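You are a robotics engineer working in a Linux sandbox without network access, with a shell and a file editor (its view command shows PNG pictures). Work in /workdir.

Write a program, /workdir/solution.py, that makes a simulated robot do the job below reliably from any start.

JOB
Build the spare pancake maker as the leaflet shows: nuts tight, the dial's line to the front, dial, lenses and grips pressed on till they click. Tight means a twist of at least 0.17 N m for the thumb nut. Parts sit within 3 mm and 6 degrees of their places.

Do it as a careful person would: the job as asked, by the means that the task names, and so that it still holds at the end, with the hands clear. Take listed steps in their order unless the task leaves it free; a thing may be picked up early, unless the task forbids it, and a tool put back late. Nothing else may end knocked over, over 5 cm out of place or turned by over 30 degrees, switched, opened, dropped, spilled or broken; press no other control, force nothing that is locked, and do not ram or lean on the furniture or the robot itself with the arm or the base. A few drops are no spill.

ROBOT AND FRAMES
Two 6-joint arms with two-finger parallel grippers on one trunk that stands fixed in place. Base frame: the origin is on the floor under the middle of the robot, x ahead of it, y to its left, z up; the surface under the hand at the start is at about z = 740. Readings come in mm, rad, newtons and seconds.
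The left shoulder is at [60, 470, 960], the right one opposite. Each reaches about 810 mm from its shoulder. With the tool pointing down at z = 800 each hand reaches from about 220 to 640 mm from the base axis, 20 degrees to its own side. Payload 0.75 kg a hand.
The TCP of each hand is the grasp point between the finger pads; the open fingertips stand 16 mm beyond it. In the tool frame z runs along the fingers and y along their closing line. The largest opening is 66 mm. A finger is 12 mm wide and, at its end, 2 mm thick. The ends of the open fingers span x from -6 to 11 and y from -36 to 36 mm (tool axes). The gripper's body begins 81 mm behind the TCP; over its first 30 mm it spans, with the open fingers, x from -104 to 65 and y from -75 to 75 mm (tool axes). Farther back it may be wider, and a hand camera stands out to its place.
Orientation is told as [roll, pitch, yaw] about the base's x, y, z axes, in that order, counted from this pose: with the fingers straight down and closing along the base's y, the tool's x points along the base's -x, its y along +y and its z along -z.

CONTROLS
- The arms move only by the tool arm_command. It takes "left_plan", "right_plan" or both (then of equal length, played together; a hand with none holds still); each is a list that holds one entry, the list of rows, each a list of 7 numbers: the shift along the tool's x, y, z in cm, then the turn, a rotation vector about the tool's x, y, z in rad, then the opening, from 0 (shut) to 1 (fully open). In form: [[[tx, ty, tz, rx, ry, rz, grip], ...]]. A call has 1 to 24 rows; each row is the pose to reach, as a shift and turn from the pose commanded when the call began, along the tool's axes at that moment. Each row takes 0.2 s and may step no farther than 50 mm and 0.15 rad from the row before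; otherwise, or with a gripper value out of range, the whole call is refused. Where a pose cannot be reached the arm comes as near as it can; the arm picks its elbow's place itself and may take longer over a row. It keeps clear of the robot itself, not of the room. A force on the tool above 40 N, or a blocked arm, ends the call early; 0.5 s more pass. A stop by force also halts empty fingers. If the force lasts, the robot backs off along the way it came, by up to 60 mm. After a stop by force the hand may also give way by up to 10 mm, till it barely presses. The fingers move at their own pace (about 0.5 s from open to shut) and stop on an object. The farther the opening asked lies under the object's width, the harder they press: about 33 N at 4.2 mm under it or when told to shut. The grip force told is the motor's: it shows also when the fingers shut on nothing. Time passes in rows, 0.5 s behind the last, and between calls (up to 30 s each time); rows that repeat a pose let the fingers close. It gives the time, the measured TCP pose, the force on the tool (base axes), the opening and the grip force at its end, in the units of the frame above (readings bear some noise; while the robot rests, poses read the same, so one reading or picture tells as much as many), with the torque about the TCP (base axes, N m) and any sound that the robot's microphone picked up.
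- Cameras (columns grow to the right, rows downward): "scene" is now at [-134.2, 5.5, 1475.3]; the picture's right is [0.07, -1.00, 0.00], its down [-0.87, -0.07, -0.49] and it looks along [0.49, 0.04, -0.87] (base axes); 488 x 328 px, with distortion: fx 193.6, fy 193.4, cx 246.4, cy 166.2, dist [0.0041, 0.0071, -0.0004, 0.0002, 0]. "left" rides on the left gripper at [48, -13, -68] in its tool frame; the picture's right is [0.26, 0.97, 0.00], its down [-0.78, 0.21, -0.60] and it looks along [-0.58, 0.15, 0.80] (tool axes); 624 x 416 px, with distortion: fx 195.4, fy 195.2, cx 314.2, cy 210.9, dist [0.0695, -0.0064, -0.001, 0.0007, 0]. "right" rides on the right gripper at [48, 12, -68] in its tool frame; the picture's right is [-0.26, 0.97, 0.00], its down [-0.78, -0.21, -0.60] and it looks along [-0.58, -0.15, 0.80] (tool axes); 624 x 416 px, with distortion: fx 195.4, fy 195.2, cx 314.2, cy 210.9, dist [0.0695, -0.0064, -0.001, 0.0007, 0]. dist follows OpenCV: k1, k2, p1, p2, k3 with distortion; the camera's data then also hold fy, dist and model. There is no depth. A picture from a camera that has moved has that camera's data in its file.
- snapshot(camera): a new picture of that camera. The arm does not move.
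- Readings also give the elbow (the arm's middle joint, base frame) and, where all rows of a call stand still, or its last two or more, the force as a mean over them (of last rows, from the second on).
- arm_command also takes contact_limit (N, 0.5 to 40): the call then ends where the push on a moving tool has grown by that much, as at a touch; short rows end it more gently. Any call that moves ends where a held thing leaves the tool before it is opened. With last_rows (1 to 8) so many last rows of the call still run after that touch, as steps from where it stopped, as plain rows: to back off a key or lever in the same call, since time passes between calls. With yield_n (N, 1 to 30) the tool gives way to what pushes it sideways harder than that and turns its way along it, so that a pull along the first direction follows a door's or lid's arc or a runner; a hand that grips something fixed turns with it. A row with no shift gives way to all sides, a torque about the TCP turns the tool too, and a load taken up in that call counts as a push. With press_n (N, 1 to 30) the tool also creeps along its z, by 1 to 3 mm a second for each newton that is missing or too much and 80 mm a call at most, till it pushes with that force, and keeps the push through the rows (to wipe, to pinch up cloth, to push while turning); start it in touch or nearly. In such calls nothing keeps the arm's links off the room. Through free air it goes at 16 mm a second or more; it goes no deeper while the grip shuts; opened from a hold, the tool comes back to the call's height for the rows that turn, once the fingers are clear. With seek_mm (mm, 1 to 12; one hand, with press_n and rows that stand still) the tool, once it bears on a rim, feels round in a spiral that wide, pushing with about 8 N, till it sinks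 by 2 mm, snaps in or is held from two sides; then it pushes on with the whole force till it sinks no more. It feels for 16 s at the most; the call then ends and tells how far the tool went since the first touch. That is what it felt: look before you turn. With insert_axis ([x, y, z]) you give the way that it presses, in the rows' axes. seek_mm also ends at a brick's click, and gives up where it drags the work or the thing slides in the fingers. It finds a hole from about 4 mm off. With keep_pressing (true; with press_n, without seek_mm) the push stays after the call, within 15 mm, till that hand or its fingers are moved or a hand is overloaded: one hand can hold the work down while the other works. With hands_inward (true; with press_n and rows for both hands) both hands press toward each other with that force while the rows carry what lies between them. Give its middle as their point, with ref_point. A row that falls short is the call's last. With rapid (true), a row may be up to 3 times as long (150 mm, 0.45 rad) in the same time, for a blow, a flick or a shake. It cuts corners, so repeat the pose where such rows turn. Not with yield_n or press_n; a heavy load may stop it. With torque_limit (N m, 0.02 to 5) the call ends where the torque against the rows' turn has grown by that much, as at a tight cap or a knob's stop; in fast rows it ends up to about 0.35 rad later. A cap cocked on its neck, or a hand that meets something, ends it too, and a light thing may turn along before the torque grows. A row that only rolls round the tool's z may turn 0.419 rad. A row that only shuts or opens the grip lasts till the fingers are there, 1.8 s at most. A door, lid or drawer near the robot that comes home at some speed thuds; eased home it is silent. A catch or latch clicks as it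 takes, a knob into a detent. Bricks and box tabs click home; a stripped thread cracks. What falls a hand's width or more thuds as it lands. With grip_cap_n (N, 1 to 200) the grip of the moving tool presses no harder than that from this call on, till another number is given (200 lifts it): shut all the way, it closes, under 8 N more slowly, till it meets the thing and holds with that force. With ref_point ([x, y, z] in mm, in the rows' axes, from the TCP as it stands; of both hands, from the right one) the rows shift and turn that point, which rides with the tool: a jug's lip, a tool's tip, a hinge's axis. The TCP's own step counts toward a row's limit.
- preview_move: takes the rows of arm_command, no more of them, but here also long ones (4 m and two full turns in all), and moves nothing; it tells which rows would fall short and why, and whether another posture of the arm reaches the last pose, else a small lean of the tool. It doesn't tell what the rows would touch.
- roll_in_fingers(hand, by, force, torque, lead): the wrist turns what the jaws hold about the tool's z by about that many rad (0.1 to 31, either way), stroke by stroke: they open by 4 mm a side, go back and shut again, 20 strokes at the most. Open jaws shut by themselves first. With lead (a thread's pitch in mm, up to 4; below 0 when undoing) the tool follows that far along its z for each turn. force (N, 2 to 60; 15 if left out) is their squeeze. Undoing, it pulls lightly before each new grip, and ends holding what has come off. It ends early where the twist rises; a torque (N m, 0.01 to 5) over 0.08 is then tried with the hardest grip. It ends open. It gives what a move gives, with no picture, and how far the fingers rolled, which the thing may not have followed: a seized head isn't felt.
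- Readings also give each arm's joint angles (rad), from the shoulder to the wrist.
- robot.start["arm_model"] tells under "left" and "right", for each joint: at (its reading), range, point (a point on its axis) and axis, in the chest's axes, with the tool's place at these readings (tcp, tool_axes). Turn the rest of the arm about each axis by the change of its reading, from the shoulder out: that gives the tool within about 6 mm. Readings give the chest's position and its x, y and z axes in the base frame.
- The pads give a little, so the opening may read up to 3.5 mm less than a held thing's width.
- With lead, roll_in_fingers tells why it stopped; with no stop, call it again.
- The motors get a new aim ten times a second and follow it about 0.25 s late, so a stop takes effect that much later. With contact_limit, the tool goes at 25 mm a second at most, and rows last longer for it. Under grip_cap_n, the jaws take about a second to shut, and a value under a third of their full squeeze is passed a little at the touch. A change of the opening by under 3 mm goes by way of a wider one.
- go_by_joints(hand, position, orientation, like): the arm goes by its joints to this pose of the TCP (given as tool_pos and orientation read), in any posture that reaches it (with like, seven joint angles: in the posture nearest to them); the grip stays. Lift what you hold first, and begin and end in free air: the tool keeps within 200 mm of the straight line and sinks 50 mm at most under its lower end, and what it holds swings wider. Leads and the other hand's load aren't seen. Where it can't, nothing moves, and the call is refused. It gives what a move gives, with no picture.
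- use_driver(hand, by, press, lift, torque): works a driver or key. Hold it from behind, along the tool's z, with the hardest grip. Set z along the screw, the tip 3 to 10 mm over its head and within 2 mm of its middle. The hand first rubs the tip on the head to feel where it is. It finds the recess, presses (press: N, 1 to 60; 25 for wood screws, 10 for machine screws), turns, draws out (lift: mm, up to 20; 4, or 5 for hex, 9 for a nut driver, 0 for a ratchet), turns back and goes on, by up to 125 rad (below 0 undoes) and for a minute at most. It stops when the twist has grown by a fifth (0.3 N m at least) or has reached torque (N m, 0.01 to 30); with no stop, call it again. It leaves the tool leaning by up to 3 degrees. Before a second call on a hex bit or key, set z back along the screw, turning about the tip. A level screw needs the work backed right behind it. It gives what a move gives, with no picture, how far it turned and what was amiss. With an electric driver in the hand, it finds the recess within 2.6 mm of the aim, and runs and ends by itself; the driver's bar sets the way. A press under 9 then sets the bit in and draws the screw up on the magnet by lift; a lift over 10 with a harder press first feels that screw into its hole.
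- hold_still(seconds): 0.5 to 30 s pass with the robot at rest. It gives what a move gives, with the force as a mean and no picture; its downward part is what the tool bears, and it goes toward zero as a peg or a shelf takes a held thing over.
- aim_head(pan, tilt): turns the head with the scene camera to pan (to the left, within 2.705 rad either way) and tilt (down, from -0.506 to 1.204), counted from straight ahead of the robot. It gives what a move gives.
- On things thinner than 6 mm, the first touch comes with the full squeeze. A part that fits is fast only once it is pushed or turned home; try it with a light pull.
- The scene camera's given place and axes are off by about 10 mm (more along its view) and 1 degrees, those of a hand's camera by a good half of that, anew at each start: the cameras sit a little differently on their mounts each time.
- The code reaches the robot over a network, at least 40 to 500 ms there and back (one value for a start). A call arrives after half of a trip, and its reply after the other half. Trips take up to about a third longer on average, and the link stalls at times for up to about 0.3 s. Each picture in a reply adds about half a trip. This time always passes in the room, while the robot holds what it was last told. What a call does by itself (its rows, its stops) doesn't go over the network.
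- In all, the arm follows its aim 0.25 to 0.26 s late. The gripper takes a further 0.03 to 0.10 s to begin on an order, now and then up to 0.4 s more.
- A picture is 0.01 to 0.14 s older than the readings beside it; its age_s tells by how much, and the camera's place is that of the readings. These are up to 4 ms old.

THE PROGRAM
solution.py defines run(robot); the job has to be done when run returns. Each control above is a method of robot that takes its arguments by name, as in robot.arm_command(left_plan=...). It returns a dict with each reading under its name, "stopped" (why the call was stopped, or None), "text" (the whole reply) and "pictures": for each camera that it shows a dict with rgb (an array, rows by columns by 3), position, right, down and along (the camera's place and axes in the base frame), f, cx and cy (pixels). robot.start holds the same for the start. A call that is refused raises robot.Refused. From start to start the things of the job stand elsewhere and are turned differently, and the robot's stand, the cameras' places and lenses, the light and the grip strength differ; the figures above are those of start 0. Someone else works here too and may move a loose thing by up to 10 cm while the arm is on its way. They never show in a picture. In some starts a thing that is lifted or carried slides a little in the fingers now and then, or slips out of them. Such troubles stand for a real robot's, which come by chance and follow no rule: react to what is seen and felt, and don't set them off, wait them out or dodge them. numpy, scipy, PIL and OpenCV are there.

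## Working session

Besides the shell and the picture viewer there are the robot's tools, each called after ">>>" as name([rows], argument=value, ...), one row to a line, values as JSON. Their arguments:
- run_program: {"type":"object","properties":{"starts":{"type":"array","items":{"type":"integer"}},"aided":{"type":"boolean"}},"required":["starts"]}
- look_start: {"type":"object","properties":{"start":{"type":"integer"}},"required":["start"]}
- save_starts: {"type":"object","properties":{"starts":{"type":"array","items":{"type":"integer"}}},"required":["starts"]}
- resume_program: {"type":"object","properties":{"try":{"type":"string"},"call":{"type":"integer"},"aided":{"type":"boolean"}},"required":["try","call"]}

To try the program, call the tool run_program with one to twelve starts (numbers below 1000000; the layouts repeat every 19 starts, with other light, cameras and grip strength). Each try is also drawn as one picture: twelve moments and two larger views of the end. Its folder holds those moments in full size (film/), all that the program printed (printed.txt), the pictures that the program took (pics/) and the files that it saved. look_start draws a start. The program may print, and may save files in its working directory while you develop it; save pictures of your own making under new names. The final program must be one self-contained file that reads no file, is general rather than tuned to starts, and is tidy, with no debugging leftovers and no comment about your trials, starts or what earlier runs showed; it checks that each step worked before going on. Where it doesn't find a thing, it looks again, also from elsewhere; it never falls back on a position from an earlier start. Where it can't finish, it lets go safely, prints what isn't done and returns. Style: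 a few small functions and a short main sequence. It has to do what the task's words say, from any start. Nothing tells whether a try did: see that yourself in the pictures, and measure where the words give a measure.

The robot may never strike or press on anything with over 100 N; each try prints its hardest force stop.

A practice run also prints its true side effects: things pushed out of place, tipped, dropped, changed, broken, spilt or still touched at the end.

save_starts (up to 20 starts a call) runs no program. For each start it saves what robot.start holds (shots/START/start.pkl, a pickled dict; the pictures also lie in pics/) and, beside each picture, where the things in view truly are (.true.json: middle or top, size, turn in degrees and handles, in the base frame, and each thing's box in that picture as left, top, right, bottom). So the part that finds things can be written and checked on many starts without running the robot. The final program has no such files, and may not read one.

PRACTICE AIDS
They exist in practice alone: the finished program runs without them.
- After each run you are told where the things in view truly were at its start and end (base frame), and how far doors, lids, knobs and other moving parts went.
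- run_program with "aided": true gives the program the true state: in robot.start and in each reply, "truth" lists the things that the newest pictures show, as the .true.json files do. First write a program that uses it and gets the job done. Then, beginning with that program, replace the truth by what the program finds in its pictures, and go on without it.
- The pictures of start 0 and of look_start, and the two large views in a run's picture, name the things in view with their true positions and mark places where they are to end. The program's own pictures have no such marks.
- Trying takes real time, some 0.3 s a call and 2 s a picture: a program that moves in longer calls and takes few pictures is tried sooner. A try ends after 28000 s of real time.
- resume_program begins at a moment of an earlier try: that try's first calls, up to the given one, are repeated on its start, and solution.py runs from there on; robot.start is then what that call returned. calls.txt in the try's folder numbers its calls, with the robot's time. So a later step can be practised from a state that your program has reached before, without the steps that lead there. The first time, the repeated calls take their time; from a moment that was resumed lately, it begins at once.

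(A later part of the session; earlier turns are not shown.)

```bash
cd /workdir
grep -E "see green lens|TROUBLE|== " runs/024_start42/trace.txt | cut -c1-170 | tail -42
```

```text
[184 p51 437s] see green lens ok q=0.99 n=10 chi=0 [0.4 0.1 0.1] [ 0.1 -0.1 0. ]
[186 p52 442s] see green lens NO q=0.00 n=0 chi=0 [0. 0. 0.] [0. 0. 0.]
[186 p52 442s] see green lens NO q=0.00 n=0 chi=0 [0. 0. 0.] [0. 0. 0.]
[186 p52 442s] see green lens NO q=0.00 n=0 chi=0 [0. 0. 0.] [0. 0. 0.]
[186 p52 442s] !!!! TROUBLE the green lens is not where it was ['work', 'advance', 'fit_part', 'lower', 'check_view', 'track']
[190 p53 451s] see green lens NO q=0.00 n=0 chi=8 [-4. -4.1 11.3] [-18.2 13.5 -4.7]
[190 p53 451s] see green lens NO q=0.00 n=0 chi=0 [-0.2 -0.2 1.3] [ 4. -1.3 1.8]
[190 p53 451s] see green lens ok q=0.92 n=10 chi=0 [ 0.2 -0. 0.2] [ 1.7 -1.1 -0.1]
[196 p54 461s] see green lens ok q=0.76 n=40 chi=1 [-0.5 0.6 -0.7] [0. 0. 0.]
[196 p54 461s] == fit_part ('green lens', 'right', 2.7, ([341.3, -64.7, 739.7]), '->', ([ 36., -126., 38.]), 'lean', 0)
[198 p55 465s] see green lens ok q=0.84 n=40 chi=1 [ 0.1 -0.8 -0.5] [ 0. -0. -0.]
[200 p56 468s] see green lens ok q=0.82 n=40 chi=0 [ 0.3 0.6 -0.1] [-0. -0. 0.]
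[205 p57 476s] see green lens ok q=0.98 n=10 chi=1 [ 0.5 -0.1 0.4] [-0.1 0.1 0. ]
[207 p58 482s] see green lens NO q=0.00 n=0 chi=0 [0. 0. 0.] [0. 0. 0.]
[207 p58 482s] see green lens NO q=0.00 n=0 chi=0 [0. 0. 0.] [0. 0. 0.]
[207 p58 482s] see green lens NO q=0.00 n=0 chi=0 [0. 0. 0.] [0. 0. 0.]
[207 p58 482s] !!!! TROUBLE the green lens is not where it was ['work', 'advance', 'fit_part', 'lower', 'check_view', 'track']
[211 p59 490s] see green lens NO q=0.00 n=0 chi=0 [0. 0. 0.] [0. 0. 0.]
[211 p59 490s] see green lens NO q=0.00 n=0 chi=0 [0. 0. 0.] [0. 0. 0.]
[211 p59 490s] see green lens NO q=0.00 n=0 chi=0 [0. 0. 0.] [0. 0. 0.]
[217 p60 501s] see green lens ok q=0.76 n=40 chi=0 [-0.5 -0.2 -0.3] [ 0. -0. -0.]
[217 p60 501s] == fit_part ('green lens', 'right', 2.7, ([340.6, -64.9, 739.7]), '->', ([ 36., -126., 38.]), 'lean', 0)
[219 p61 505s] see green lens ok q=0.85 n=40 chi=1 [-0.1 -0.5 -0.6] [-0. -0. -0.1]
[222 p62 509s] see green lens ok q=0.75 n=40 chi=0 [0.2 0.7 0.1] [-0. -0. 0.]
[227 p63 518s] see green lens ok q=0.99 n=10 chi=1 [ 0.5 -0.1 0.3] [-0. 0. 0.]
[229 p64 523s] see green lens NO q=0.00 n=0 chi=0 [-0. -0.1 0.1] [ 0.2 -0. -0. ]
[229 p64 523s] see green lens ok q=0.76 n=10 chi=0 [-0.1 -0.3 0.4] [ 0.8 -0.4 -0. ]
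[232 p65 528s] see green lens NO q=0.00 n=0 chi=0 [0. 0. 0.] [0. 0. 0.]
[232 p65 528s] see green lens NO q=0.00 n=0 chi=0 [0. 0. 0.] [0. 0. 0.]
[232 p65 528s] see green lens NO q=0.00 n=0 chi=0 [0. 0. 0.] [0. 0. 0.]
[232 p65 528s] !!!! TROUBLE the green lens is not where it was ['work', 'advance', 'fit_part', 'lower', 'check_view', 'track']
[236 p66 537s] see green lens NO q=0.00 n=0 chi=0 [0. 0. 0.] [0. 0. 0.]
[236 p66 537s] see green lens NO q=0.00 n=0 chi=0 [0. 0. 0.] [0. 0. 0.]
[236 p66 537s] see green lens NO q=0.00 n=0 chi=0 [0. 0. 0.] [0. 0. 0.]
[242 p67 548s] see green lens ok q=0.83 n=40 chi=0 [-0.1 0.9 -0.2] [ 0. -0. -0.]
[242 p67 548s] == fit_part ('green lens', 'right', 2.8, ([341.6, -65.4, 739.7]), '->', ([ 36., -126., 38.]), 'lean', 0)
[244 p68 551s] see green lens ok q=0.84 n=40 chi=0 [ 0.1 -0.3 -0.2] [-0. -0. -0.]
[246 p69 554s] see green lens ok q=0.82 n=40 chi=0 [ 0.1 0.3 -0.2] [-0. -0. 0.]
[251 p70 563s] see green lens NO q=0.00 n=0 chi=5 [-0. -0.2 0.9] [-1.1 0.9 -2. ]
[251 p70 563s] see green lens NO q=0.00 n=0 chi=5 [-0.3 -0.9 3.6] [ 0.1 -1.5 -1. ]
[251 p70 563s] see green lens NO q=0.00 n=0 chi=16 [-1.5 0.3 4.8] [ 0.3 8.4 -17.1]
[251 p70 563s] !!!! TROUBLE the green lens is not where it was ['work', 'advance', 'fit_part', 'pick', 'track']
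```

```bash
cd /workdir && export OMP_NUM_THREADS=1 && SZ=110,90 S=4 N=3 python show.py 024:42 55 56 57 -57 -58 -65; grep -E "see (green|red) lens" runs/024_start{41,46,47,53,39,43,49,54}/trace.txt | awk '{print $1,$8,$9}' | grep -E "n=[0-9]$|n=[12][0-9]$" | sed 's/.*start//; s/\/trace.txt:[^ ]*//' | tr '\n' ';'
```

```text
41 q=0.98 n=12;41 q=0.59 n=12;41 q=0.76 n=11;41 q=0.84 n=28;41 q=1.00 n=12;41 q=0.78 n=12;41 q=0.91 n=12;46 q=0.78 n=26;46 q=0.82 n=26;46 q=0.97 n=13;46 q=0.98 n=12;46 q=0.85 n=26;46 q=0.83 n=26;46 q=0.92 n=12;46 q=0.99 n=12;46 q=0.98 n=12;46 q=0.74 n=10;46 q=0.64 n=12;46 q=0.82 n=29;46 q=0.85 n=12;46 q=0.79 n=12;46 q=0.70 n=10;47 q=0.77 n=26;47 q=0.84 n=14;47 q=0.81 n=12;47 q=0.78 n=13;47 q=0.81 n=20;47 q=0.98 n=12;47 q=0.94 n=12;47 q=0.77 n=12;53 q=0.70 n=26;53 q=0.91 n=15;53 q=0.84 n=14;53 q=0.86 n=14;53 q=0.81 n=20;53 q=0.99 n=14;53 q=0.88 n=12;53 q=0.82 n=14;53 q=0.92 n=28;39 q=0.93 n=27;39 q=0.95 n=22;39 q=0.78 n=26;39 q=0.82 n=26;39 q=0.90 n=12;39 q=0.88 n=12;39 q=0.81 n=12;39 q=0.89 n=19;39 q=0.98 n=12;39 q=1.00 n=12;39 q=0.76 n=10;43 q=0.79 n=26;43 q=0.96 n=12;43 q=0.77 n=12;43 q=0.70 n=12;43 q=0.71 n=18;43 q=1.00 n=12;43 q=0.80 n=12;43 q=0.74 n=10;43 q=0.86 n=20;49 q=0.99 n=12;49 q=0.99 n=12;49 q=0.99 n=12;49 q=1.00 n=12;49 q=0.92 n=12;49 q=0.65 n=12;49 q=0.79 n=12;49 q=0.99 n=12;49 q=0.88 n=12;49 q=0.00 n=0;49 q=0.00 n=0;49 q=0.00 n=0;49 q=1.00 n=11;49 q=0.99 n=12;49 q=0.96 n=10;49 q=0.82 n=12;54 q=0.99 n=11;54 q=0.99 n=11;54 q=0.99 n=12;54 q=0.97 n=12;54 q=0.98 n=11;54 q=0.78 n=11;54 q=0.69 n=11;54 q=0.89 n=19;54 q=0.99 n=11;54 q=0.98 n=11;54 q=0.99 n=12;54 q=0.78 n=28;54 q=0.99 n=11;54 q=0.97 n=11;54 q=0.99 n=11;54 q=0.76 n=28;54 q=0.99 n=11;54 q=0.99 n=11;54 q=0.67 n=10;54 q=0.88 n=20;
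```

View /workdir/v/a.png

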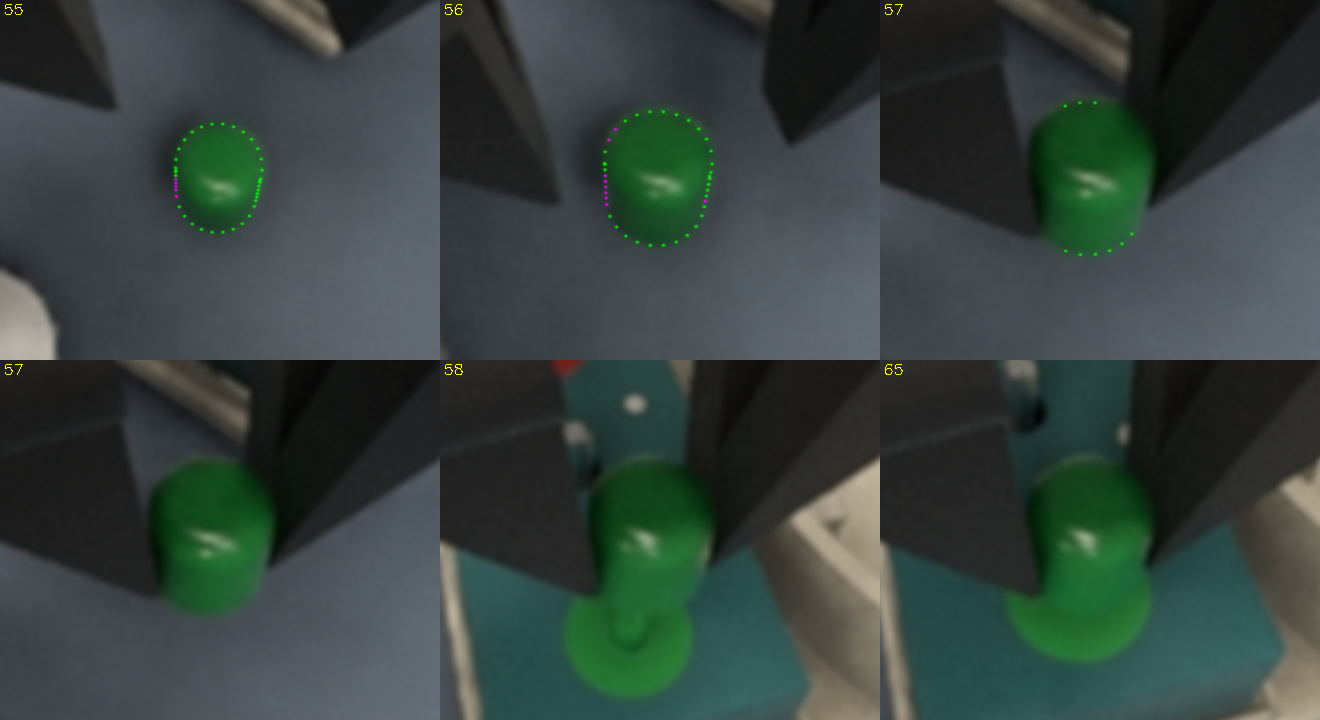

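```bash
cd /workdir && grep -nE "TROUBLE|== |truth \[|found|dragged" runs/024_start43/trace.txt | cut -c1-190 | tail -32; echo; n=$(grep -n "step 10 element" runs/024_start43/trace.txt | head -1 | cut -d: -f1); sed -n "$n,\$p" runs/024_start43/trace.txt | grep -vE "settle|see (housing|cover)" | cut -c1-170 | head -50
```

```text
172:[158 p41 375s] == fit_part ('red lens', 'left', 2.7, ([319.3, 154.1, 739.8]), '->', ([ -36., -126., 38.]), 'lean', 0)
207:[186 p47 432s] == fit_part ('dial', 'left', 2.5, ([434.6, 404.6, 739.9]), '->', ([ 0., -126., 39.]), 'lean', 0)
212:[189 p48 441s] !!!! TROUBLE the dial has been moved ['work', 'advance', 'fit_part', 'pick', 'grasp', 'reach_round']
213:[189 p48 441s] truth []
215:[189 p48 441s] == fit_part ('dial', 'left', 2.5, ([434.5, 404.9, 739.9]), '->', ([ 0., -126., 39.]), 'lean', 0)
254:[216 p55 496s] == relay ('nut', 'left', 3.2, ([343., 60., 740.]), '->', ([440., 250., 740.]), 'lean', 0)
271:[232 p60 531s] == relay ('nut', 'right', 3.5, ([356.9, -20.5, 739.6]), '->', ([ 440., -250., 740.]), 'lean', 0)
289:[253 p65 575s] == drag ('housing', 'left', 30.2, ([591.6, 49.8, 740. ]), '->', ([410.6, 59.2, 740. ]), 'lean', 28)
300:[281 p68 640s] dragged [412.3 64. 740.1] -149.70940777071397 [410.6 59.2 740. ] -98.57946749888424 -152.93921346272987
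302:[281 p68 640s] == fit_part ('shield', 'left', 1.9, ([563. , 276.2, 739.9]), '->', ([ 0., 0., 10.]), 'lean', 0)
332:[305 p74 690s] == fit_part ('insulator', 'right', 4.9, ([ 362.4, -255.3, 740. ]), '->', ([ 0. , 45. , 12.7]), 'lean', 14)
363:[334 p80 751s] == relay ('grip', 'left', 9.6, ([ 394.1, -105.9, 740.3]), '->', ([515., 200., 740.]), 'lean', 28)
381:[358 p85 806s] == relay ('grip', 'right', 2.8, ([ 340.4, -121.1, 740.4]), '->', ([ 365., -175., 740.]), 'lean', 0)
399:[378 p90 846s] == relay ('insulator', 'right', 13.2, ([ 437. , -173.5, 740.1]), '->', ([ 340., -100., 740.]), 'lean', 0)
417:[398 p95 885s] == fit_part ('insulator', 'left', 5.6, ([ 340., -100., 740.]), '->', ([-39. , -22.5, 12.7]), 'lean', 21)
448:[428 p101 957s] == fit_part ('insulator', 'right', 4.5, ([ 359.5, -331.2, 740. ]), '->', ([ 39. , -22.5, 12.7]), 'lean', 14)
480:[458 p107 1023s] == fit_part ('element', 'left', 4.9, ([655.6, 453.3, 759.8]), '->', ([ 0. , 0. , 30.6]), 'lean', 14)
486:[463 p108 1040s] !!!! TROUBLE the element has been moved ['work', 'advance', 'fit_part', 'pick', 'grasp', 'reach_round']
487:[463 p108 1040s] truth []
489:[463 p108 1040s] == fit_part ('element', 'left', 4.0, ([656.2, 453.6, 759.6]), '->', ([ 0. , 0. , 30.6]), 'lean', 7)
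494:[465 p109 1044s] !!!! TROUBLE the element has been moved ['work', 'advance', 'fit_part', 'pick', 'grasp', 'reach_round']
495:[465 p109 1044s] truth []
497:[465 p109 1044s] == fit_part ('element', 'left', 4.7, ([656.5, 453.5, 759.6]), '->', ([ 0. , 0. , 30.6]), 'lean', 7)
502:[467 p110 1050s] !!!! TROUBLE the element has been moved ['work', 'advance', 'fit_part', 'pick', 'grasp', 'reach_round']
503:[467 p110 1050s] truth []
505:[467 p110 1050s] == fit_part ('element', 'left', 5.5, ([656.4, 453.6, 759.5]), '->', ([ 0. , 0. , 30.6]), 'lean', 7)
523:[480 p114 1079s] !!!! TROUBLE the element is not where it was ['work', 'advance', 'fit_part', 'lower', 'check_view', 'track']
524:[480 p114 1079s] truth []
532:[491 p116 1104s] == fit_part ('element', 'left', 5.5, ([656.1, 454. , 759.4]), '->', ([ 0. , 0. , 30.6]), 'lean', 7)
557:[507 p121 1137s] !!!! TROUBLE the element is not where it was ['work', 'advance', 'fit_part', 'lower', 'check_view', 'track']
558:[507 p121 1137s] truth []
609: if len(spy.troubles)>MAXT or sum('not found' in x for x in spy.troubles)>0 and action is work: raise SystemError('too many troubles')

[458 p107 1023s] #### CALL 458 step 10 element
[458 p107 1023s] == fit_part ('element', 'left', 4.9, ([655.6, 453.3, 759.8]), '->', ([ 0. , 0. , 30.6]), 'lean', 14)
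[458 p107 1023s] - pick
[458 p107 1023s] - grasp
[458 p107 1023s] - park
[463 p108 1040s] see element ok q=0.67 n=204 chi=5 [-1.3 -0. -2.5] [0.1 0.2 0.4]
[463 p108 1040s] see element ok q=0.69 n=208 chi=1 [-0. 0.2 -0.1] [-0. -0. -2.3]
[463 p108 1040s] !!!! TROUBLE the element has been moved ['work', 'advance', 'fit_part', 'pick', 'grasp', 'reach_round']
[463 p108 1040s] truth []
[463 p108 1040s] #### CALL 463 step 10 element
[463 p108 1040s] == fit_part ('element', 'left', 4.0, ([656.2, 453.6, 759.6]), '->', ([ 0. , 0. , 30.6]), 'lean', 7)
[463 p108 1040s] - pick
[463 p108 1040s] - grasp
[465 p109 1044s] see element ok q=0.58 n=281 chi=1 [ 0. 0.6 -0.9] [-0. -0.1 0.3]
[465 p109 1044s] see element ok q=0.76 n=276 chi=1 [-0. 0.2 -0.1] [-0. 0.1 1.6]
[465 p109 1044s] !!!! TROUBLE the element has been moved ['work', 'advance', 'fit_part', 'pick', 'grasp', 'reach_round']
[465 p109 1044s] truth []
[465 p109 1044s] #### CALL 465 step 10 element
[465 p109 1044s] == fit_part ('element', 'left', 4.7, ([656.5, 453.5, 759.6]), '->', ([ 0. , 0. , 30.6]), 'lean', 7)
[465 p109 1044s] - pick
[465 p109 1044s] - grasp
[467 p110 1050s] see element ok q=0.65 n=190 chi=11 [-1.3 -0.9 -3. ] [0. 0.3 0. ]
[467 p110 1050s] see element ok q=0.68 n=196 chi=1 [-0.1 -0.1 -0.1] [-0. 0. 3.]
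[467 p110 1050s] !!!! TROUBLE the element has been moved ['work', 'advance', 'fit_part', 'pick', 'grasp', 'reach_round']
[467 p110 1050s] truth []
[467 p110 1050s] #### CALL 467 step 10 element
[467 p110 1050s] == fit_part ('element', 'left', 5.5, ([656.4, 453.6, 759.5]), '->', ([ 0. , 0. , 30.6]), 'lean', 7)
[467 p110 1050s] - pick
[467 p110 1050s] - grasp
[469 p111 1054s] see element ok q=0.68 n=275 chi=1 [ 0.1 -1. 0.2] [ 0. -0. 0.1]
[469 p111 1054s] see element ok q=0.69 n=277 chi=0 [0. 0. 0.] [ 0. -0. 1.3]
[471 p112 1058s] see element ok q=0.61 n=254 chi=1 [ 0.3 0.1 -0.5] [ 0.1 0. -0.1]
[475 p112 1067s] opening 7.1
[477 p113 1069s] see element ok q=0.63 n=186 chi=1 [0.2 0.2 0. ] [ 0. 0.1 -1.6]
[477 p113 1069s] in hand [ 0.3 0.8 -1.6 0.2 -0.1 -1.6] 7.1
[477 p113 1069s] - lower
[479 p113 1079s] - check_view
[480 p114 1079s] see element NO q=0.48 n=187 chi=0 [0. 0.2 0. ] [ 0.1 -0. -0.1]
[480 p114 1079s] see element NO q=0.47 n=186 chi=0 [-0. 0.2 0.1] [ 0.1 0. -0.1]
[480 p114 1079s] see element NO q=0.48 n=187 chi=0 [-0.1 0.2 0.2] [-0.1 0.1 -0.2]
[480 p114 1079s] !!!! TROUBLE the element is not where it was ['work', 'advance', 'fit_part', 'lower', 'check_view', 'track']
[480 p114 1079s] truth []
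[482 p114 1084s] - put_down
[485 p115 1093s] see element ok q=0.63 n=187 chi=0 [ 0.2 0.3 -0.7] [ 0. 0.2 -0.1]
[487 p115 1098s] TAP [ 0.8 -0.4 0.6]
[487 p115 1098s] - let_go
[491 p116 1104s] see element ok q=0.67 n=266 chi=2 [-0.4 -1.3 -1.3] [0. 0.1 0.4]
[491 p116 1104s] #### CALL 491 step 10 element
[491 p116 1104s] == fit_part ('element', 'left', 5.5, ([656.1, 454. , 759.4]), '->', ([ 0. , 0. , 30.6]), 'lean', 7)
[491 p116 1104s] - pick
```

```bash
cd /workdir && export OMP_NUM_THREADS=1 && SZ=330,250 S=1.3 N=3 python show.py 024:43 108 -108 111 -111 113 -114
```

```text
(no output)
```

View /workdir/v/a.png

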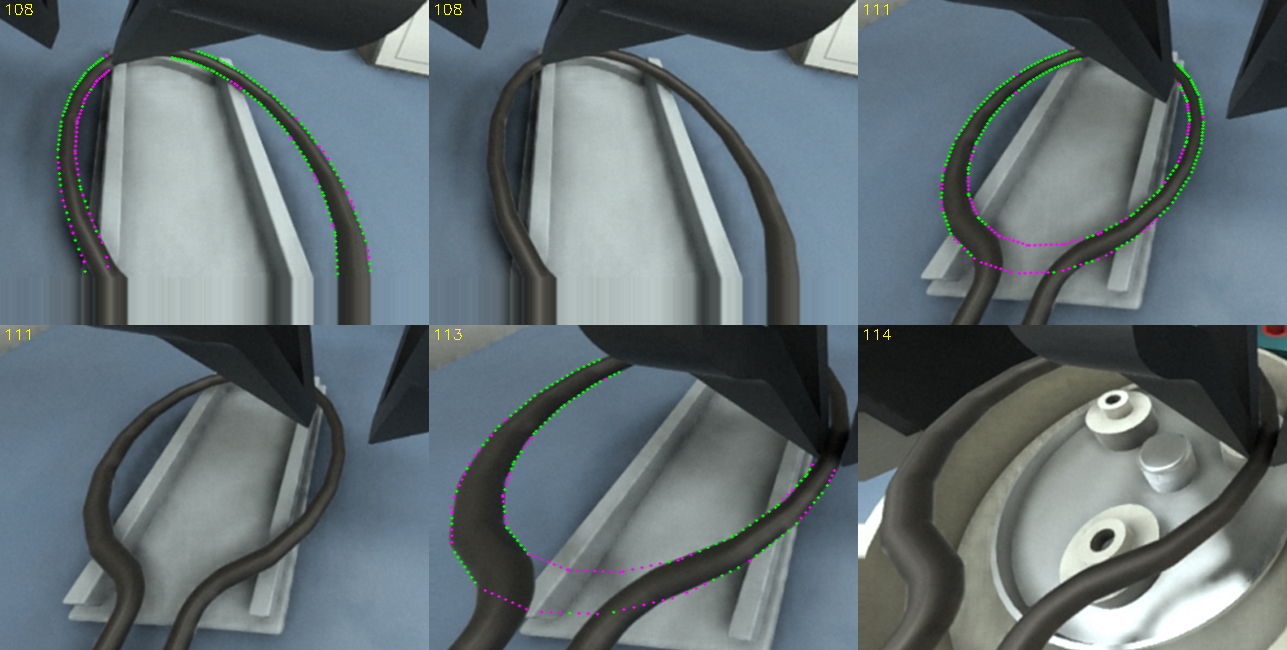

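```bash
cd /workdir && grep -nE "TROUBLE|== |truth \[\(|dragged|FINAL (el|pl|sh)|  < " runs/024_start54/trace.txt | cut -c1-210 | tail -32
```

```text
228:[207 p53 428s] == drag ('housing', 'left', 17.7, ([602.1, 43.5, 740. ]), '->', ([414.7, 144.6, 740. ]), 'lean', 21)
238:[232 p56 487s] dragged [418.7 147.6 740. ] -153.51886384044175 [414.7 144.6 740. ] -90.17678040657334 -156.52527295642363
240:[232 p56 487s] == fit_part ('green lens', 'left', 2.5, ([439. , 400.4, 740. ]), '->', ([ 36., -126., 38.]), 'lean', 0)
274:[252 p62 524s] == fit_part ('red lens', 'left', 2.5, ([413.4, 350.7, 740. ]), '->', ([ -36., -126., 38.]), 'lean', 0)
296:[266 p67 551s] !!!! TROUBLE the housing is not where it was ['work', 'advance', 'fit_part', 'lower', 'check_view', 'track']
312:[278 p70 576s] == fit_part ('red lens', 'left', 2.5, ([412.1, 350.7, 739.9]), '->', ([ -36., -126., 38.]), 'lean', 0)
334:[294 p75 609s] !!!! TROUBLE the housing is not where it was ['work', 'advance', 'fit_part', 'lower', 'check_view', 'track']
350:[306 p78 634s] == fit_part ('red lens', 'left', 2.5, ([410.8, 350.5, 739.9]), '->', ([ -36., -126., 38.]), 'lean', 0)
384:[329 p84 678s] == fit_part ('dial', 'left', 2.0, ([487.1, 348.7, 739.8]), '->', ([ 0., -126., 39.]), 'lean', 0)
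438:[370 p92 752s] == fit_part ('shield', 'left', 2.9, ([610.9, 250.9, 740.2]), '->', ([ 0., 0., 10.]), 'lean', 7)
466:[392 p98 800s] FINAL shield [0.7 0.1 0.3] [ 0. -0.1 -0.3] truth (([ 0.8, -0.7, 10. ]), -120, 0) wall 1289 cpu 65
468:[392 p98 800s] == fit_part ('insulator', 'left', 2.1, ([539.9, 400.3, 740. ]), '->', ([ 0. , 45. , 12.7]), 'lean', 0)
506:[420 p105 852s] == relay ('insulator', 'right', 7.6, ([424.9, -95.5, 740. ]), '->', ([440., 0., 740.]), 'lean', 14)
525:[442 p110 897s] == fit_part ('insulator', 'left', 4.1, ([440.3, 0.1, 740. ]), '->', ([-39. , -22.5, 12.7]), 'lean', 14)
556:[469 p116 951s] == relay ('insulator', 'right', 8.2, ([ 345.2, -296.6, 740. ]), '->', ([440., 0., 740.]), 'lean', 14)
575:[490 p121 995s] == fit_part ('insulator', 'left', 4.1, ([439.9, 0.1, 740. ]), '->', ([ 39. , -22.5, 12.7]), 'lean', 14)
606:[520 p127 1056s] == fit_part ('element', 'left', 4.9, ([679.5, 445.4, 760. ]), '->', ([ 0. , 0. , 30.6]), 'lean', 14)
635:[545 p133 1104s] FINAL element [-1.3 0. -2.6] [-0.7 1. -0.4] truth (([-1.3, -1.6, 31. ]), 21, 0) wall 1719 cpu 78
637:[545 p133 1104s] == relay ('nut', 'right', 5.6, ([489.1, -94. , 739.9]), '->', ([ 390., -200., 740.]), 'lean', 0)
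655:[566 p138 1150s] == drag ('plate', 'right', 10.9, ([ 550.2, -305.2, 739.8]), '->', ([ 509. , -102.3, 740. ]), 'lean', 21)
665:[586 p141 1196s] dragged [ 501.7 -104.3 740. ] 112.05622195122234 [ 509. -102.3 740. ] 74.46568251065254 115.58848169270333
667:[586 p141 1196s] == fit_part ('plate', 'left', 4.0, ([ 501.7, -104.3, 740. ]), '->', ([ 0., 0., 42.]), 'lean', 14) ('plate', 'right', 6.2, ([ 501.7, -104.3, 740. ]), '->', ([ 0., 0., 42.]), 'lean', 14)
731:[640 p157 1305s] !!!! TROUBLE the plate does not sit right ['work', 'advance', 'fit_part']
734:[640 p157 1305s] == drag ('housing', 'left', 15.0, ([420.9, 148. , 739.9]), '->', ([402.8, 233. , 740. ]), 'lean', 28)
744:[655 p159 1342s] !!!! TROUBLE an arm halted: stopped in row 5 (left hand): the force on the tool passed its limit at 41 N (the readings are from after the stop); the commanded pose is now the measured one [
745:[655 p159 1342s] truth [('hot plate', [412.0, 159.0, 807.0], 6)]
747:[655 p159 1342s] == drag ('housing', 'left', 15.3, ([420.3, 148.2, 739.9]), '->', ([402.5, 233. , 740. ]), 'lean', 28)
765:[667 p161 1365s] !!!! TROUBLE an arm halted: stopped in row 6 (left hand): the force on the tool passed its limit at 40 N (the readings are from after the stop); the commanded pose is now the measured one [
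768:[667 p161 1365s] == drag ('housing', 'left', 15.2, ([420.5, 148. , 739.9]), '->', ([394.9, 204.9, 740. ]), 'lean', 7)
783:[676 p163 1387s] !!!! TROUBLE an arm halted: stopped in row 4 (left hand): the force on the tool passed its limit at 41 N (the readings are from after the stop); the commanded pose is now the measured one [
786:[676 p163 1387s] == drag ('housing', 'left', 15.2, ([420.5, 147.6, 739.9]), '->', ([394.7, 204.8, 740. ]), 'lean', 7)
803:[687 p165 1408s] !!!! TROUBLE an arm halted: stopped in row 4 (left hand): the force on the tool passed its limit at 46 N (the readings are from after the stop); the commanded pose is now the measured one [
```

```bash
cd /workdir && export OMP_NUM_THREADS=1 && sed -n '290,296p;327,334p;606,635p' runs/024_start54/trace.txt | grep -v settle | cut -c1-140;  grep found runs/024_start54/trace.txt | grep elem; SZ=420,300 S=1 N=3 python show.py 024:54 67 -67 128 131 132 133
```

```text
[263 p66 546s] at [ -36.5 -125.6 69.2] 105.3 0.8 truth (([ -36.8, -126.8, 71. ]), -78, 0)
[265 p66 551s] - check_view
[266 p67 551s] see housing NO q=0.47 n=179 chi=3 [-0.2 -1.8 -0.1] [ 0. 0. -0.]
[266 p67 551s] see housing NO q=0.44 n=180 chi=2 [ 0.6 -2.1 0.5] [ 0.1 0. -0.4]
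[266 p67 551s] see housing NO q=0.40 n=208 chi=1 [-3.7 -1.2 0.1] [0.1 0.1 1.3]
[266 p67 551s] !!!! TROUBLE the housing is not where it was ['work', 'advance', 'fit_part', 'lower', 'check_view', 'track']
[291 p74 604s] see red lens ok q=0.97 n=11 chi=1 [ 0.3 -0. -0.8] [-0.4 -1.6 0. ]
[291 p74 604s] at [ -36.9 -126.2 69.6] 104.8 1.0 truth (([ -40.9, -128.1, 71. ]), -78, 0)
[293 p74 609s] - check_view
[294 p75 609s] see housing NO q=0.49 n=347 chi=9 [ 2.7 0.5 -0.9] [-0.2 -0. 0.1]
[294 p75 609s] see housing NO q=0.48 n=175 chi=3 [ 2.6 -1.2 -0.7] [-0.1 -0. 0.1]
[294 p75 609s] see housing NO q=0.46 n=169 chi=0 [-0.9 -1.1 -0.1] [ 0. -0. 0.2]
[294 p75 609s] !!!! TROUBLE the housing is not where it was ['work', 'advance', 'fit_part', 'lower', 'check_view', 'track']
[520 p127 1056s] == fit_part ('element', 'left', 4.9, ([679.5, 445.4, 760. ]), '->', ([ 0. , 0. , 30.6]), 'lean', 14)
[520 p127 1056s] - pick
[520 p127 1056s] - grasp
[522 p128 1062s] see element ok q=0.66 n=199 chi=3 [-0.9 2.1 1.5] [ 0.2 -0.2 0. ]
[522 p128 1062s] see element ok q=0.69 n=198 chi=1 [-0.1 0.2 -0.1] [-0. -0. 3.3]
[524 p129 1066s] see element ok q=0.62 n=151 chi=1 [0.7 0.7 0.7] [ 0.1 -0.1 0. ]
[531 p129 1080s] opening 7.4
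[533 p130 1082s] see element ok q=0.74 n=114 chi=5 [-0.2 1.9 0.2] [0.4 0.2 0.9]
[533 p130 1082s] in hand [-0.2 1.4 -0.4 0.1 0.6 1. ] 7.4
[533 p130 1082s] - lower
[534 p130 1088s] - check_view
[535 p131 1088s] see housing ok q=0.62 n=169 chi=3 [1.9 1.5 0.6] [-0.1 0.1 -0.2]
[535 p131 1088s] see element ok q=0.76 n=128 chi=23 [-0.3 0.9 -4.1] [ 3.1 1.1 -0.5]
[535 p131 1088s] at [-0.3 -0.4 61.3] -0.7 3.4 truth (([-0.2, -2. , 56. ]), 20, 4)
[537 p131 1093s] - check_view
[538 p132 1093s] see housing ok q=0.81 n=198 chi=1 [-0.1 0.6 0.2] [ 0.2 -0.1 -0.1]
[538 p132 1093s] see element ok q=0.74 n=129 chi=1 [-0. 0.2 -0.1] [ 0.4 -0. 0. ]
[538 p132 1093s] at [ 0.5 0.1 42.7] 0.2 0.4 truth (([ 0. , -1.2, 42. ]), 21, 1)
[539 p132 1096s] TAP [ 1.7 -0.6 5. ]
[541 p132 1099s] press 3 [ 0.6 1.6 -0.9] h (([-1.6, -0.7, 28.9]), -0.2, 0.4) 7.3
[541 p132 1099s] - let_go
[544 p132 1104s] - check_view
[545 p133 1104s] see housing ok q=0.83 n=186 chi=1 [0.3 0.7 0.2] [ 0.1 -0.1 -0. ]
[545 p133 1104s] see element ok q=0.64 n=177 chi=2 [ 0.2 0.8 -1. ] [-0.5 0.5 -0.2]
[545 p133 1104s] FINAL element [-1.3 0. -2.6] [-0.7 1. -0.4] truth (([-1.3, -1.6, 31. ]), 21, 0) wall 1719 cpu 78
[6 p2 17s] found element [678.2 454.6 760. ] -74
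```

View /workdir/v/a.png

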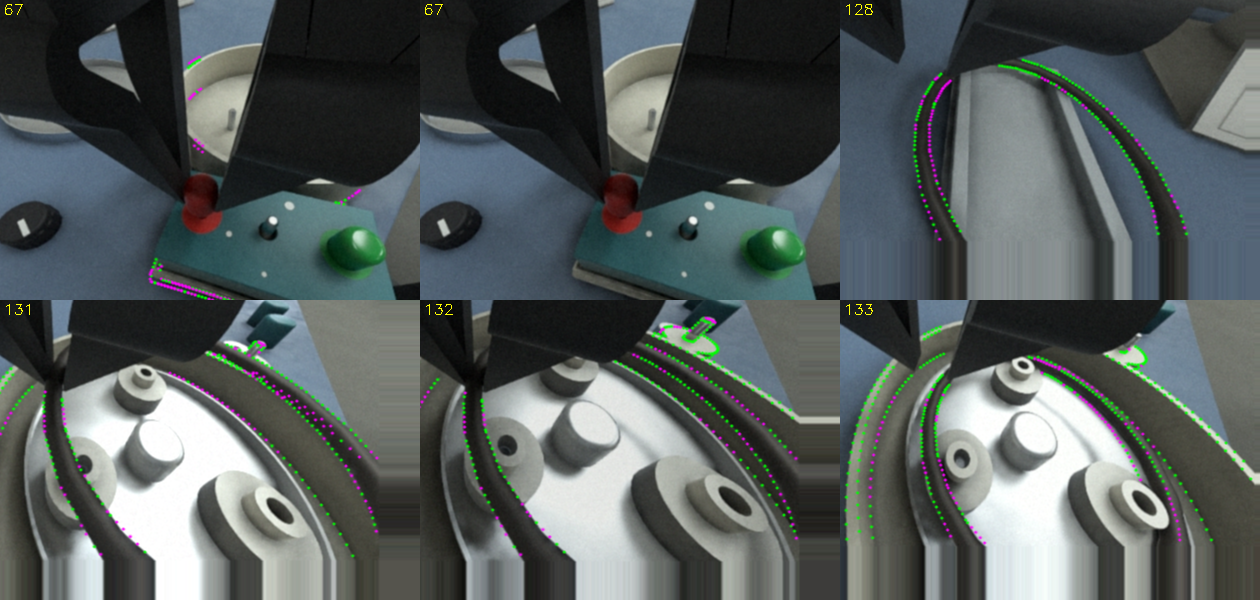

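```bash
cd /workdir && n=$(grep -n "step 12 nut" runs/024_start49/trace.txt | head -1 | cut -d: -f1); sed -n "$n,\$p" runs/024_start49/trace.txt | grep -vE "settle|  - | - (pick|grasp|check_view|let_go|lower|park)|see housing ok|see plate ok" | cut -c1-150 | head -70
```

```text
[584 p150 1130s] #### CALL 584 step 12 nut
[584 p150 1130s] == fit_part ('nut', 'left', 1.3, ([513.1, 375.4, 740. ]), '->', ([-76.4, -76.4, 53. ]), 'lean', 0)
[588 p151 1143s] see nut ok q=0.67 n=80 chi=0 [ 0.3 -0.2 -0.6] [0. 0. 0.1]
[590 p152 1145s] see nut ok q=0.73 n=80 chi=0 [-0.2 -0.2 -0. ] [ 0. -0. -0.]
[593 p152 1151s] opening 23.1
[595 p153 1153s] see nut ok q=0.76 n=50 chi=0 [0.1 0.2 0. ] [-0.1 -0.1 0. ]
[595 p153 1153s] in hand [ 0.3 -0.2 0.4 -0. -0.1 -0.2] 23.1
[598 p154 1160s] see plate NO q=0.68 n=275 chi=134 [ 1.2 0.8 -2.2] [-0.4 0.1 -0.1]
[598 p154 1160s] see nut ok q=0.90 n=49 chi=0 [ 0.1 -0. -0.2] [ 0.1 -0.1 0. ]
[598 p154 1160s] at [-76.1 -75.2 80.6] -75.1 0.3 truth (([-77.1, -77.1, 81. ]), -172, 0)
[603 p155 1168s] see plate NO q=0.60 n=242 chi=140 [ 1.3 3.3 -2.3] [-0.7 0.5 -0.2]
[603 p155 1168s] see nut ok q=0.84 n=49 chi=0 [ 0. -0. -0.1] [0. 0. 0.]
[603 p155 1168s] at [-76.1 -73.4 60.1] -75.1 0.6 truth (([-76.4, -77.8, 60. ]), -172, 0)
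[606 p155 1174s] TAP [-1. 0.5 -0.7]
[607 p155 1176s] TAP [-1.1 0.6 -0.5]
[609 p156 1178s] see plate NO q=0.60 n=245 chi=172 [ 1.8 3.2 -2.2] [-0.2 0.7 -0.4]
[609 p156 1178s] see nut ok q=0.82 n=49 chi=0 [ 0. -0. -0.1] [-0. 0. 0.]
[609 p156 1178s] at [-76.2 -75.8 60.7] -75.0 0.2 truth (([-76.7, -80.7, 61. ]), -172, 0)
[612 p156 1184s] TAP [-0.4 0. -0.9]
[613 p156 1186s] TAP [-0.6 0.3 -0.7]
[616 p157 1189s] see plate NO q=0.61 n=245 chi=162 [ 1.7 3. -2.3] [ 0.1 0.8 -0.3]
[616 p157 1189s] see nut ok q=0.84 n=49 chi=0 [ 0. -0. -0.1] [0.3 0.2 0. ]
[616 p157 1189s] at [-75.9 -76.5 60.6] -75.0 0.4 truth (([-76. , -81.4, 60. ]), -172, 1)
[619 p157 1196s] TAP [-0.6 0.3 -0.5]
[620 p157 1197s] TAP [-0.4 0.2 -0.6]
[624 p158 1202s] see plate NO q=0.62 n=244 chi=150 [ 1.5 2.8 -2.1] [ 0.2 0.6 -0.3]
[624 p158 1202s] see nut ok q=0.87 n=49 chi=0 [ 0.1 -0.1 -0.1] [ 0. 0.1 -0. ]
[624 p158 1202s] at [-76.1 -76.1 60.1] -74.9 0.2 truth (([-76.7, -80.7, 60. ]), -172, 1)
[625 p158 1205s] TAP [-0.3 0.3 -0.4]
[626 p158 1207s] TAP [-0. 0.1 -0.4]
[628 p159 1208s] see plate NO q=0.35 n=235 chi=72 [ 2.3 1.4 -1.2] [-0. 0.9 -0.8]
[628 p159 1208s] see nut ok q=0.87 n=50 chi=1 [-0. 0. -0.1] [0.4 0.4 0. ]
[628 p159 1208s] at [-76.2 -76.7 59.5] -74.9 0.4 truth (([-77.4, -81.3, 59. ]), -171, 2)
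[631 p159 1215s] TAP [ 0.2 -0.1 -0.6]
[632 p159 1217s] TAP [-0.4 0.6 -0.5]
[634 p160 1218s] see plate NO q=0.63 n=243 chi=144 [ 1.5 2.7 -2. ] [ 0.2 0.7 -0.3]
[634 p160 1218s] see nut ok q=0.85 n=50 chi=1 [-0.1 0.2 0.1] [0.7 0.5 0. ]
[634 p160 1218s] at [-75.6 -76.5 59.3] -74.9 1.1 truth (([-76.7, -80.7, 59. ]), -171, 3)
[637 p160 1225s] TAP [-0.3 0.2 -0.6]
[638 p160 1226s] TAP [-0.4 0.3 -0.6]
[640 p161 1228s] see plate NO q=0.58 n=243 chi=177 [ 1.6 3.2 -2.2] [ 0.3 0.9 -0.3]
[640 p161 1228s] see nut ok q=0.86 n=50 chi=1 [-0. 0.1 -0. ] [0.4 0.4 0. ]
[640 p161 1228s] at [-77.2 -75.2 59.7] -75.2 0.7 truth (([-78.1, -80.5, 60. ]), -171, 2)
[643 p161 1234s] TAP [ 0.1 -0.3 -0.3]
[644 p161 1236s] TAP [-0.6 0.3 -0.2]
[646 p162 1238s] see plate NO q=0.60 n=240 chi=137 [ 1.7 2.8 -2.1] [ 0.2 0.8 -0.4]
[646 p162 1238s] see nut ok q=0.87 n=50 chi=1 [-0.1 0.1 0. ] [0.6 0.4 0. ]
[646 p162 1238s] at [-76.3 -76.1 60. ] -74.9 0.7 truth (([-76.7, -80.7, 60. ]), -170, 2)
[649 p162 1244s] TAP [-0.4 -0.3 -0.6]
[650 p162 1246s] TAP [-0.9 0.8 -0. ]
[652 p163 1248s] see plate NO q=0.63 n=230 chi=105 [ 1.5 2.6 -2. ] [ 0.2 0.6 -0.4]
[652 p163 1248s] see nut ok q=0.80 n=49 chi=2 [-0.1 0.2 0.2] [1. 0.5 0. ]
[652 p163 1248s] at [-75.6 -77. 60. ] -74.8 0.7 truth (([-76. , -81.4, 59. ]), -169, 4)
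[655 p163 1254s] TAP [ 0.3 -0.2 -0.6]
[656 p163 1256s] TAP [-0.1 0.1 -0.4]
[658 p164 1257s] see plate NO q=0.63 n=238 chi=106 [ 1.4 2.7 -2. ] [ 0.2 0.7 -0.3]
[658 p164 1257s] see nut ok q=0.86 n=49 chi=3 [-0.2 0.3 0. ] [1.3 0.8 0.1]
[658 p164 1257s] at [-75.8 -76.1 60.4] -74.7 1.8 truth (([-76.7, -80.7, 60. ]), -169, 4)
[661 p164 1264s] TAP [-0.2 0.2 -0.5]
[662 p164 1265s] TAP [-0.2 0.2 -0.4]
[664 p165 1267s] see plate NO q=0.65 n=228 chi=26 [-0.7 1.5 -0.7] [0. 0. 0.1]
[664 p165 1267s] see nut ok q=0.88 n=49 chi=1 [-0.1 0.2 0. ] [ 0.8 0.5 -0. ]
[664 p165 1267s] at [-78.5 -78.8 59.5] -75.4 0.7 truth (([-76.7, -80.7, 59. ]), -169, 2)
[667 p165 1274s] TAP [-0.5 0.6 -1. ]
[668 p165 1275s] TAP [-0.5 0.6 -0.7]
[670 p166 1277s] see plate NO q=0.64 n=232 chi=28 [ 0.9 1. -1.6] [ 0.1 0.3 -0.1]
[670 p166 1277s] see nut ok q=0.90 n=49 chi=0 [-0.1 0.1 0. ] [0.3 0.2 0. ]
[670 p166 1277s] at [-73.5 -76.9 59.4] -74.8 0.4 truth (([-74.4, -78.7, 59. ]), -168, 1)
[672 p166 1282s] TAP [-0.8 0.3 -0.5]
[673 p166 1284s] TAP [-0.7 0.3 -0.7]
```

```bash
cd /workdir && export OMP_NUM_THREADS=1 && grep -E "p15[4-6] .*see housing" runs/024_start49/trace.txt | cut -c1-120;  grep -E "FINAL" runs/024_start49/trace.txt | tail -3| cut -c1-150; SZ=420,300 S=1.5 N=2 python show.py 024:49 154 156
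```

```text
[598 p154 1160s] see housing ok q=0.69 n=149 chi=5 [-3.6 -2. 0.4] [-0.1 -0. -0. ]
[603 p155 1168s] see housing ok q=0.83 n=55 chi=6 [-0.6 -2.2 -0. ] [-0. -0. 0.]
[609 p156 1178s] see housing ok q=0.64 n=79 chi=1 [-0. -0.7 -0.2] [ 0. -0. 0.1]
[476 p124 911s] FINAL insulator [ 0.4 -0.6 0.3] [-0.1 0. 0.1] truth (([ 39.8, -23.4, 13. ]), -157, 0) wall 1409 cpu 87
[501 p130 958s] FINAL element [ 1.1 2.2 -0.1] [-0.4 0.2 -1. ] truth (([ 0.7, 1.8, 31. ]), -1, 0) wall 1474 cpu 90
[584 p150 1130s] FINAL plate [0.1 0.7 0.7] [-0.3 0.1 0.1] truth (([ 0.7, -0.1, 42. ]), 0, 0) wall 1770 cpu 101
```

View /workdir/v/a.png

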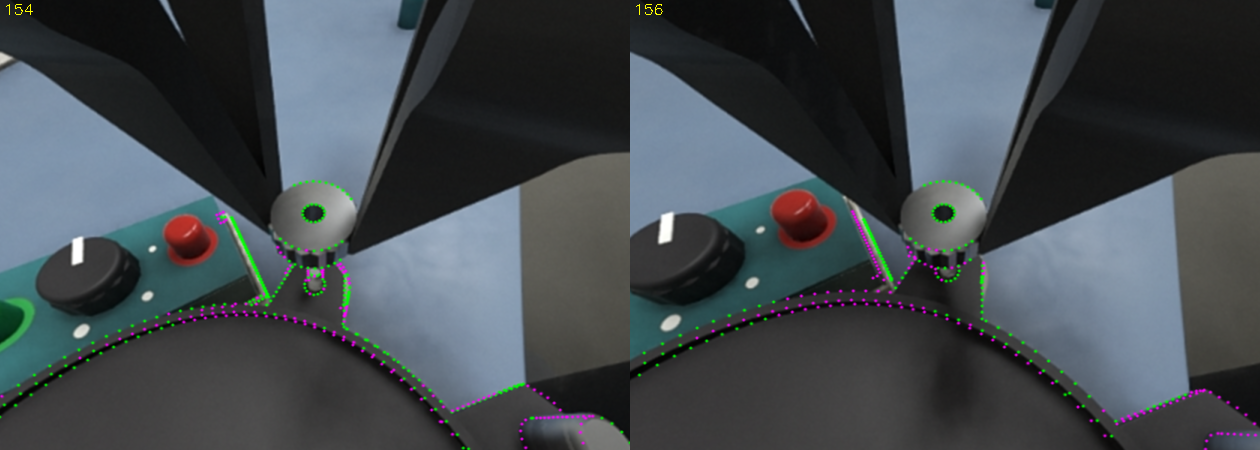

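```bash
cd /workdir && grep -E "TROUBLE|== |truth \[\(|dragged|FINAL (scr|gr|pl)|  < |\] < " runs/024_start39/trace.txt | cut -c1-230 | grep -vE "snap" | tail -42
```

```text
[296 p73 641s] == fit_part ('shield', 'left', 1.9, ([550.1, 227.2, 740. ]), '->', ([ 0., 0., 10.]), 'lean', 0)
[327 p79 694s] == fit_part ('insulator', 'right', 2.1, ([ 373.1, -172.8, 740. ]), '->', ([ 0. , 45. , 12.7]), 'lean', 0)
[354 p85 740s] == fit_part ('insulator', 'right', 3.5, ([ 520.8, -178.3, 740. ]), '->', ([-39. , -22.5, 12.7]), 'lean', 7)
[376 p91 778s] == fit_part ('insulator', 'right', 5.4, ([ 625.4, -174. , 740.2]), '->', ([ 39. , -22.5, 12.7]), 'lean', 21)
[401 p96 835s] < arm_command ["right hand out of reach, approached as far as the arm can: row 3 (row 3: the arm would meet the robot's body; short by 3.0 mm and 0.0 rad)"] None
[401 p96 835s] !!!! TROUBLE an arm halted: out of reach ['work', 'advance', 'fit_part', 'lower', 'move', 'play']
[414 p98 863s] == fit_part ('insulator', 'right', 5.5, ([ 625.5, -174.4, 740.3]), '->', ([ 39. , -22.5, 12.7]), 'lean', 21)
[433 p103 903s] < arm_command ["right hand out of reach, approached as far as the arm can: row 3 (row 3: the arm would meet the robot's body; short by 4.0 mm and 0.0 rad)"] None
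[433 p103 903s] !!!! TROUBLE an arm halted: out of reach ['work', 'advance', 'fit_part', 'lower', 'move', 'play']
[446 p105 932s] == fit_part ('insulator', 'right', 5.7, ([ 627.6, -173.9, 740.2]), '->', ([ 39. , -22.5, 12.7]), 'lean', 21)
[469 p110 977s] < arm_command ["right hand out of reach, approached as far as the arm can: row 3 (row 3: the arm would meet the robot's body; short by 4.0 mm and 0.0 rad)"] None
[469 p110 977s] !!!! TROUBLE an arm halted: out of reach ['work', 'advance', 'fit_part', 'lower', 'move', 'play']
[482 p112 1005s] == fit_part ('insulator', 'right', 5.7, ([ 627.9, -174.8, 740.3]), '->', ([ 39. , -22.5, 12.7]), 'lean', 21)
[508 p118 1054s] == fit_part ('element', 'left', 2.8, ([470.7, 426.3, 760.1]), '->', ([ 0. , 0. , 30.6]), 'lean', 0)
[535 p124 1102s] == drag ('housing', 'right', 4.9, ([331. , 4.6, 739.8]), '->', ([334.1, 91.9, 740. ]), 'lean', 0)
[560 p127 1148s] dragged [321.1 96.6 740. ] -162.68712724002532 [334.1 91.9 740. ] -168.09846229137835 -168.6958951614094
[560 p127 1148s] == relay ('grip', 'right', 6.6, ([ 441.4, -175.1, 740. ]), '->', ([440., 0., 740.]), 'lean', 14)
[580 p132 1187s] == relay ('nut', 'right', 3.4, ([ 364.7, -250.3, 740. ]), '->', ([ 490., -475., 740.]), 'lean', 0)
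[598 p137 1218s] == relay ('grip', 'right', 3.9, ([ 318.3, -187.4, 740.6]), '->', ([ 415., -475., 740.]), 'lean', 0)
[616 p142 1248s] == drag ('plate', 'right', 9.5, ([ 483.9, -331.8, 739.8]), '->', ([ 379.8, -136.3, 740. ]), 'lean', 0)
[635 p145 1288s] dragged [ 395.7 -126.5 740. ] -49.00794570701118 [ 379.8 -136.3 740. ] -4.379789624661147 -58.15079118578173
[635 p145 1288s] == fit_part ('plate', 'left', 2.3, ([ 395.7, -126.5, 740. ]), '->', ([ 0., 0., 42.]), 'lean', 0) ('plate', 'right', 1.7, ([ 395.7, -126.5, 740. ]), '->', ([ 0., 0., 42.]), 'lean', 0)
[676 p157 1360s] FINAL plate [ 0.3 -0.9 0.5] [ 0. -0.6 -0.2] truth (([-0.1, -1.6, 42. ]), -180, 0) wall 2340 cpu 128
[676 p157 1360s] == fit_part ('nut', 'left', 1.3, ([416.1, 224. , 740. ]), '->', ([-76.4, -76.4, 53. ]), 'lean', 0)
[796 p173 1588s] < arm_command ['stopped in row 4 (left hand): the held thing left the tool; the commanded pose is now the measured one'] stopped in row 4 (left hand): the held thing left the tool; the commanded pose is now the me
[826 p176 1649s] !!!! TROUBLE the housing is not where it was ['work', 'advance', 'screw_down', 'wind_back', 'track']
[855 p181 1703s] FINAL screw True (([-76.7, -77.5, 47. ]), 18, 0) est [-75.5 -77.1 47.3] housing (([318.5, 124. , 740. ]), -151) -150.5
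[855 p181 1703s] == fit_part ('nut', 'right', 1.4, ([ 490.6, -475. , 740. ]), '->', ([76.4, 76.4, 53. ]), 'lean', 0)
[998 p198 1972s] < arm_command ['stopped in row 7 (left hand): the held thing left the tool; the commanded pose is now the measured one'] stopped in row 7 (left hand): the held thing left the tool; the commanded pose is now the me
[1017 p199 2002s] < arm_command ['stopped in row 7 (left hand): the held thing left the tool; the commanded pose is now the measured one'] stopped in row 7 (left hand): the held thing left the tool; the commanded pose is now the m
[1036 p200 2032s] < arm_command ['stopped in row 4 (left hand): the torque grew by the amount asked; the commanded pose is now the measured one'] stopped in row 4 (left hand): the torque grew by the amount asked; the commanded pos
[1037 p200 2033s] < arm_command ['stopped in row 4 (left hand): the held thing left the tool; the commanded pose is now the measured one'] stopped in row 4 (left hand): the held thing left the tool; the commanded pose is now the m
[1037 p200 2033s] !!!! TROUBLE an arm halted: stopped in row 4 (left hand): the held thing left the tool; the commanded pose is now the measured one ['work', 'advance', 'screw_down', 'tighten', 'shut', 'play']
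[1059 p203 2073s] < arm_command ['stopped in row 4 (left hand): the held thing left the tool; the commanded pose is now the measured one'] stopped in row 4 (left hand): the held thing left the tool; the commanded pose is now the m
[1059 p203 2073s] !!!! TROUBLE an arm halted: stopped in row 4 (left hand): the held thing left the tool; the commanded pose is now the measured one ['work', 'advance', 'screw_down', 'tighten', 'shut', 'play']
[1078 p206 2103s] < arm_command ['stopped in row 3 (left hand): the torque grew by the amount asked; the commanded pose is now the measured one'] stopped in row 3 (left hand): the torque grew by the amount asked; the commanded pos
[1088 p207 2115s] FINAL screw True (([76. , 76.5, 47. ]), -25, 0) est [76.2 76.8 47.6] housing (([294.4, 133.4, 740. ]), -163) -162.5
[1088 p207 2115s] == fit_part ('grip', 'left', 3.0, ([441.7, 3.5, 740. ]), '->', ([-113.4, 0. , 47. ]), 'lean', 14)
[1145 p218 2213s] FINAL grip [-1.1 -3.7 0.4] [ 0.1 -0.1 0.1] truth (([-113.7, -0.4, 47. ]), -100, 0) wall 4671 cpu 183
[1145 p218 2213s] == fit_part ('grip', 'right', 2.2, ([ 415.1, -474.8, 740. ]), '->', ([113.4, 0. , 47. ]), 'lean', 7)
[1162 p222 2247s] < arm_command ["right hand out of reach, approached as far as the arm can: row 2 (row 2: the arm would meet the robot's body; short by 5.0 mm and 0.017 rad)"] None
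[1162 p222 2247s] !!!! TROUBLE an arm halted: out of reach ['work', 'advance', 'fit_part', 'lower', 'settle', 'move', 'play']
```

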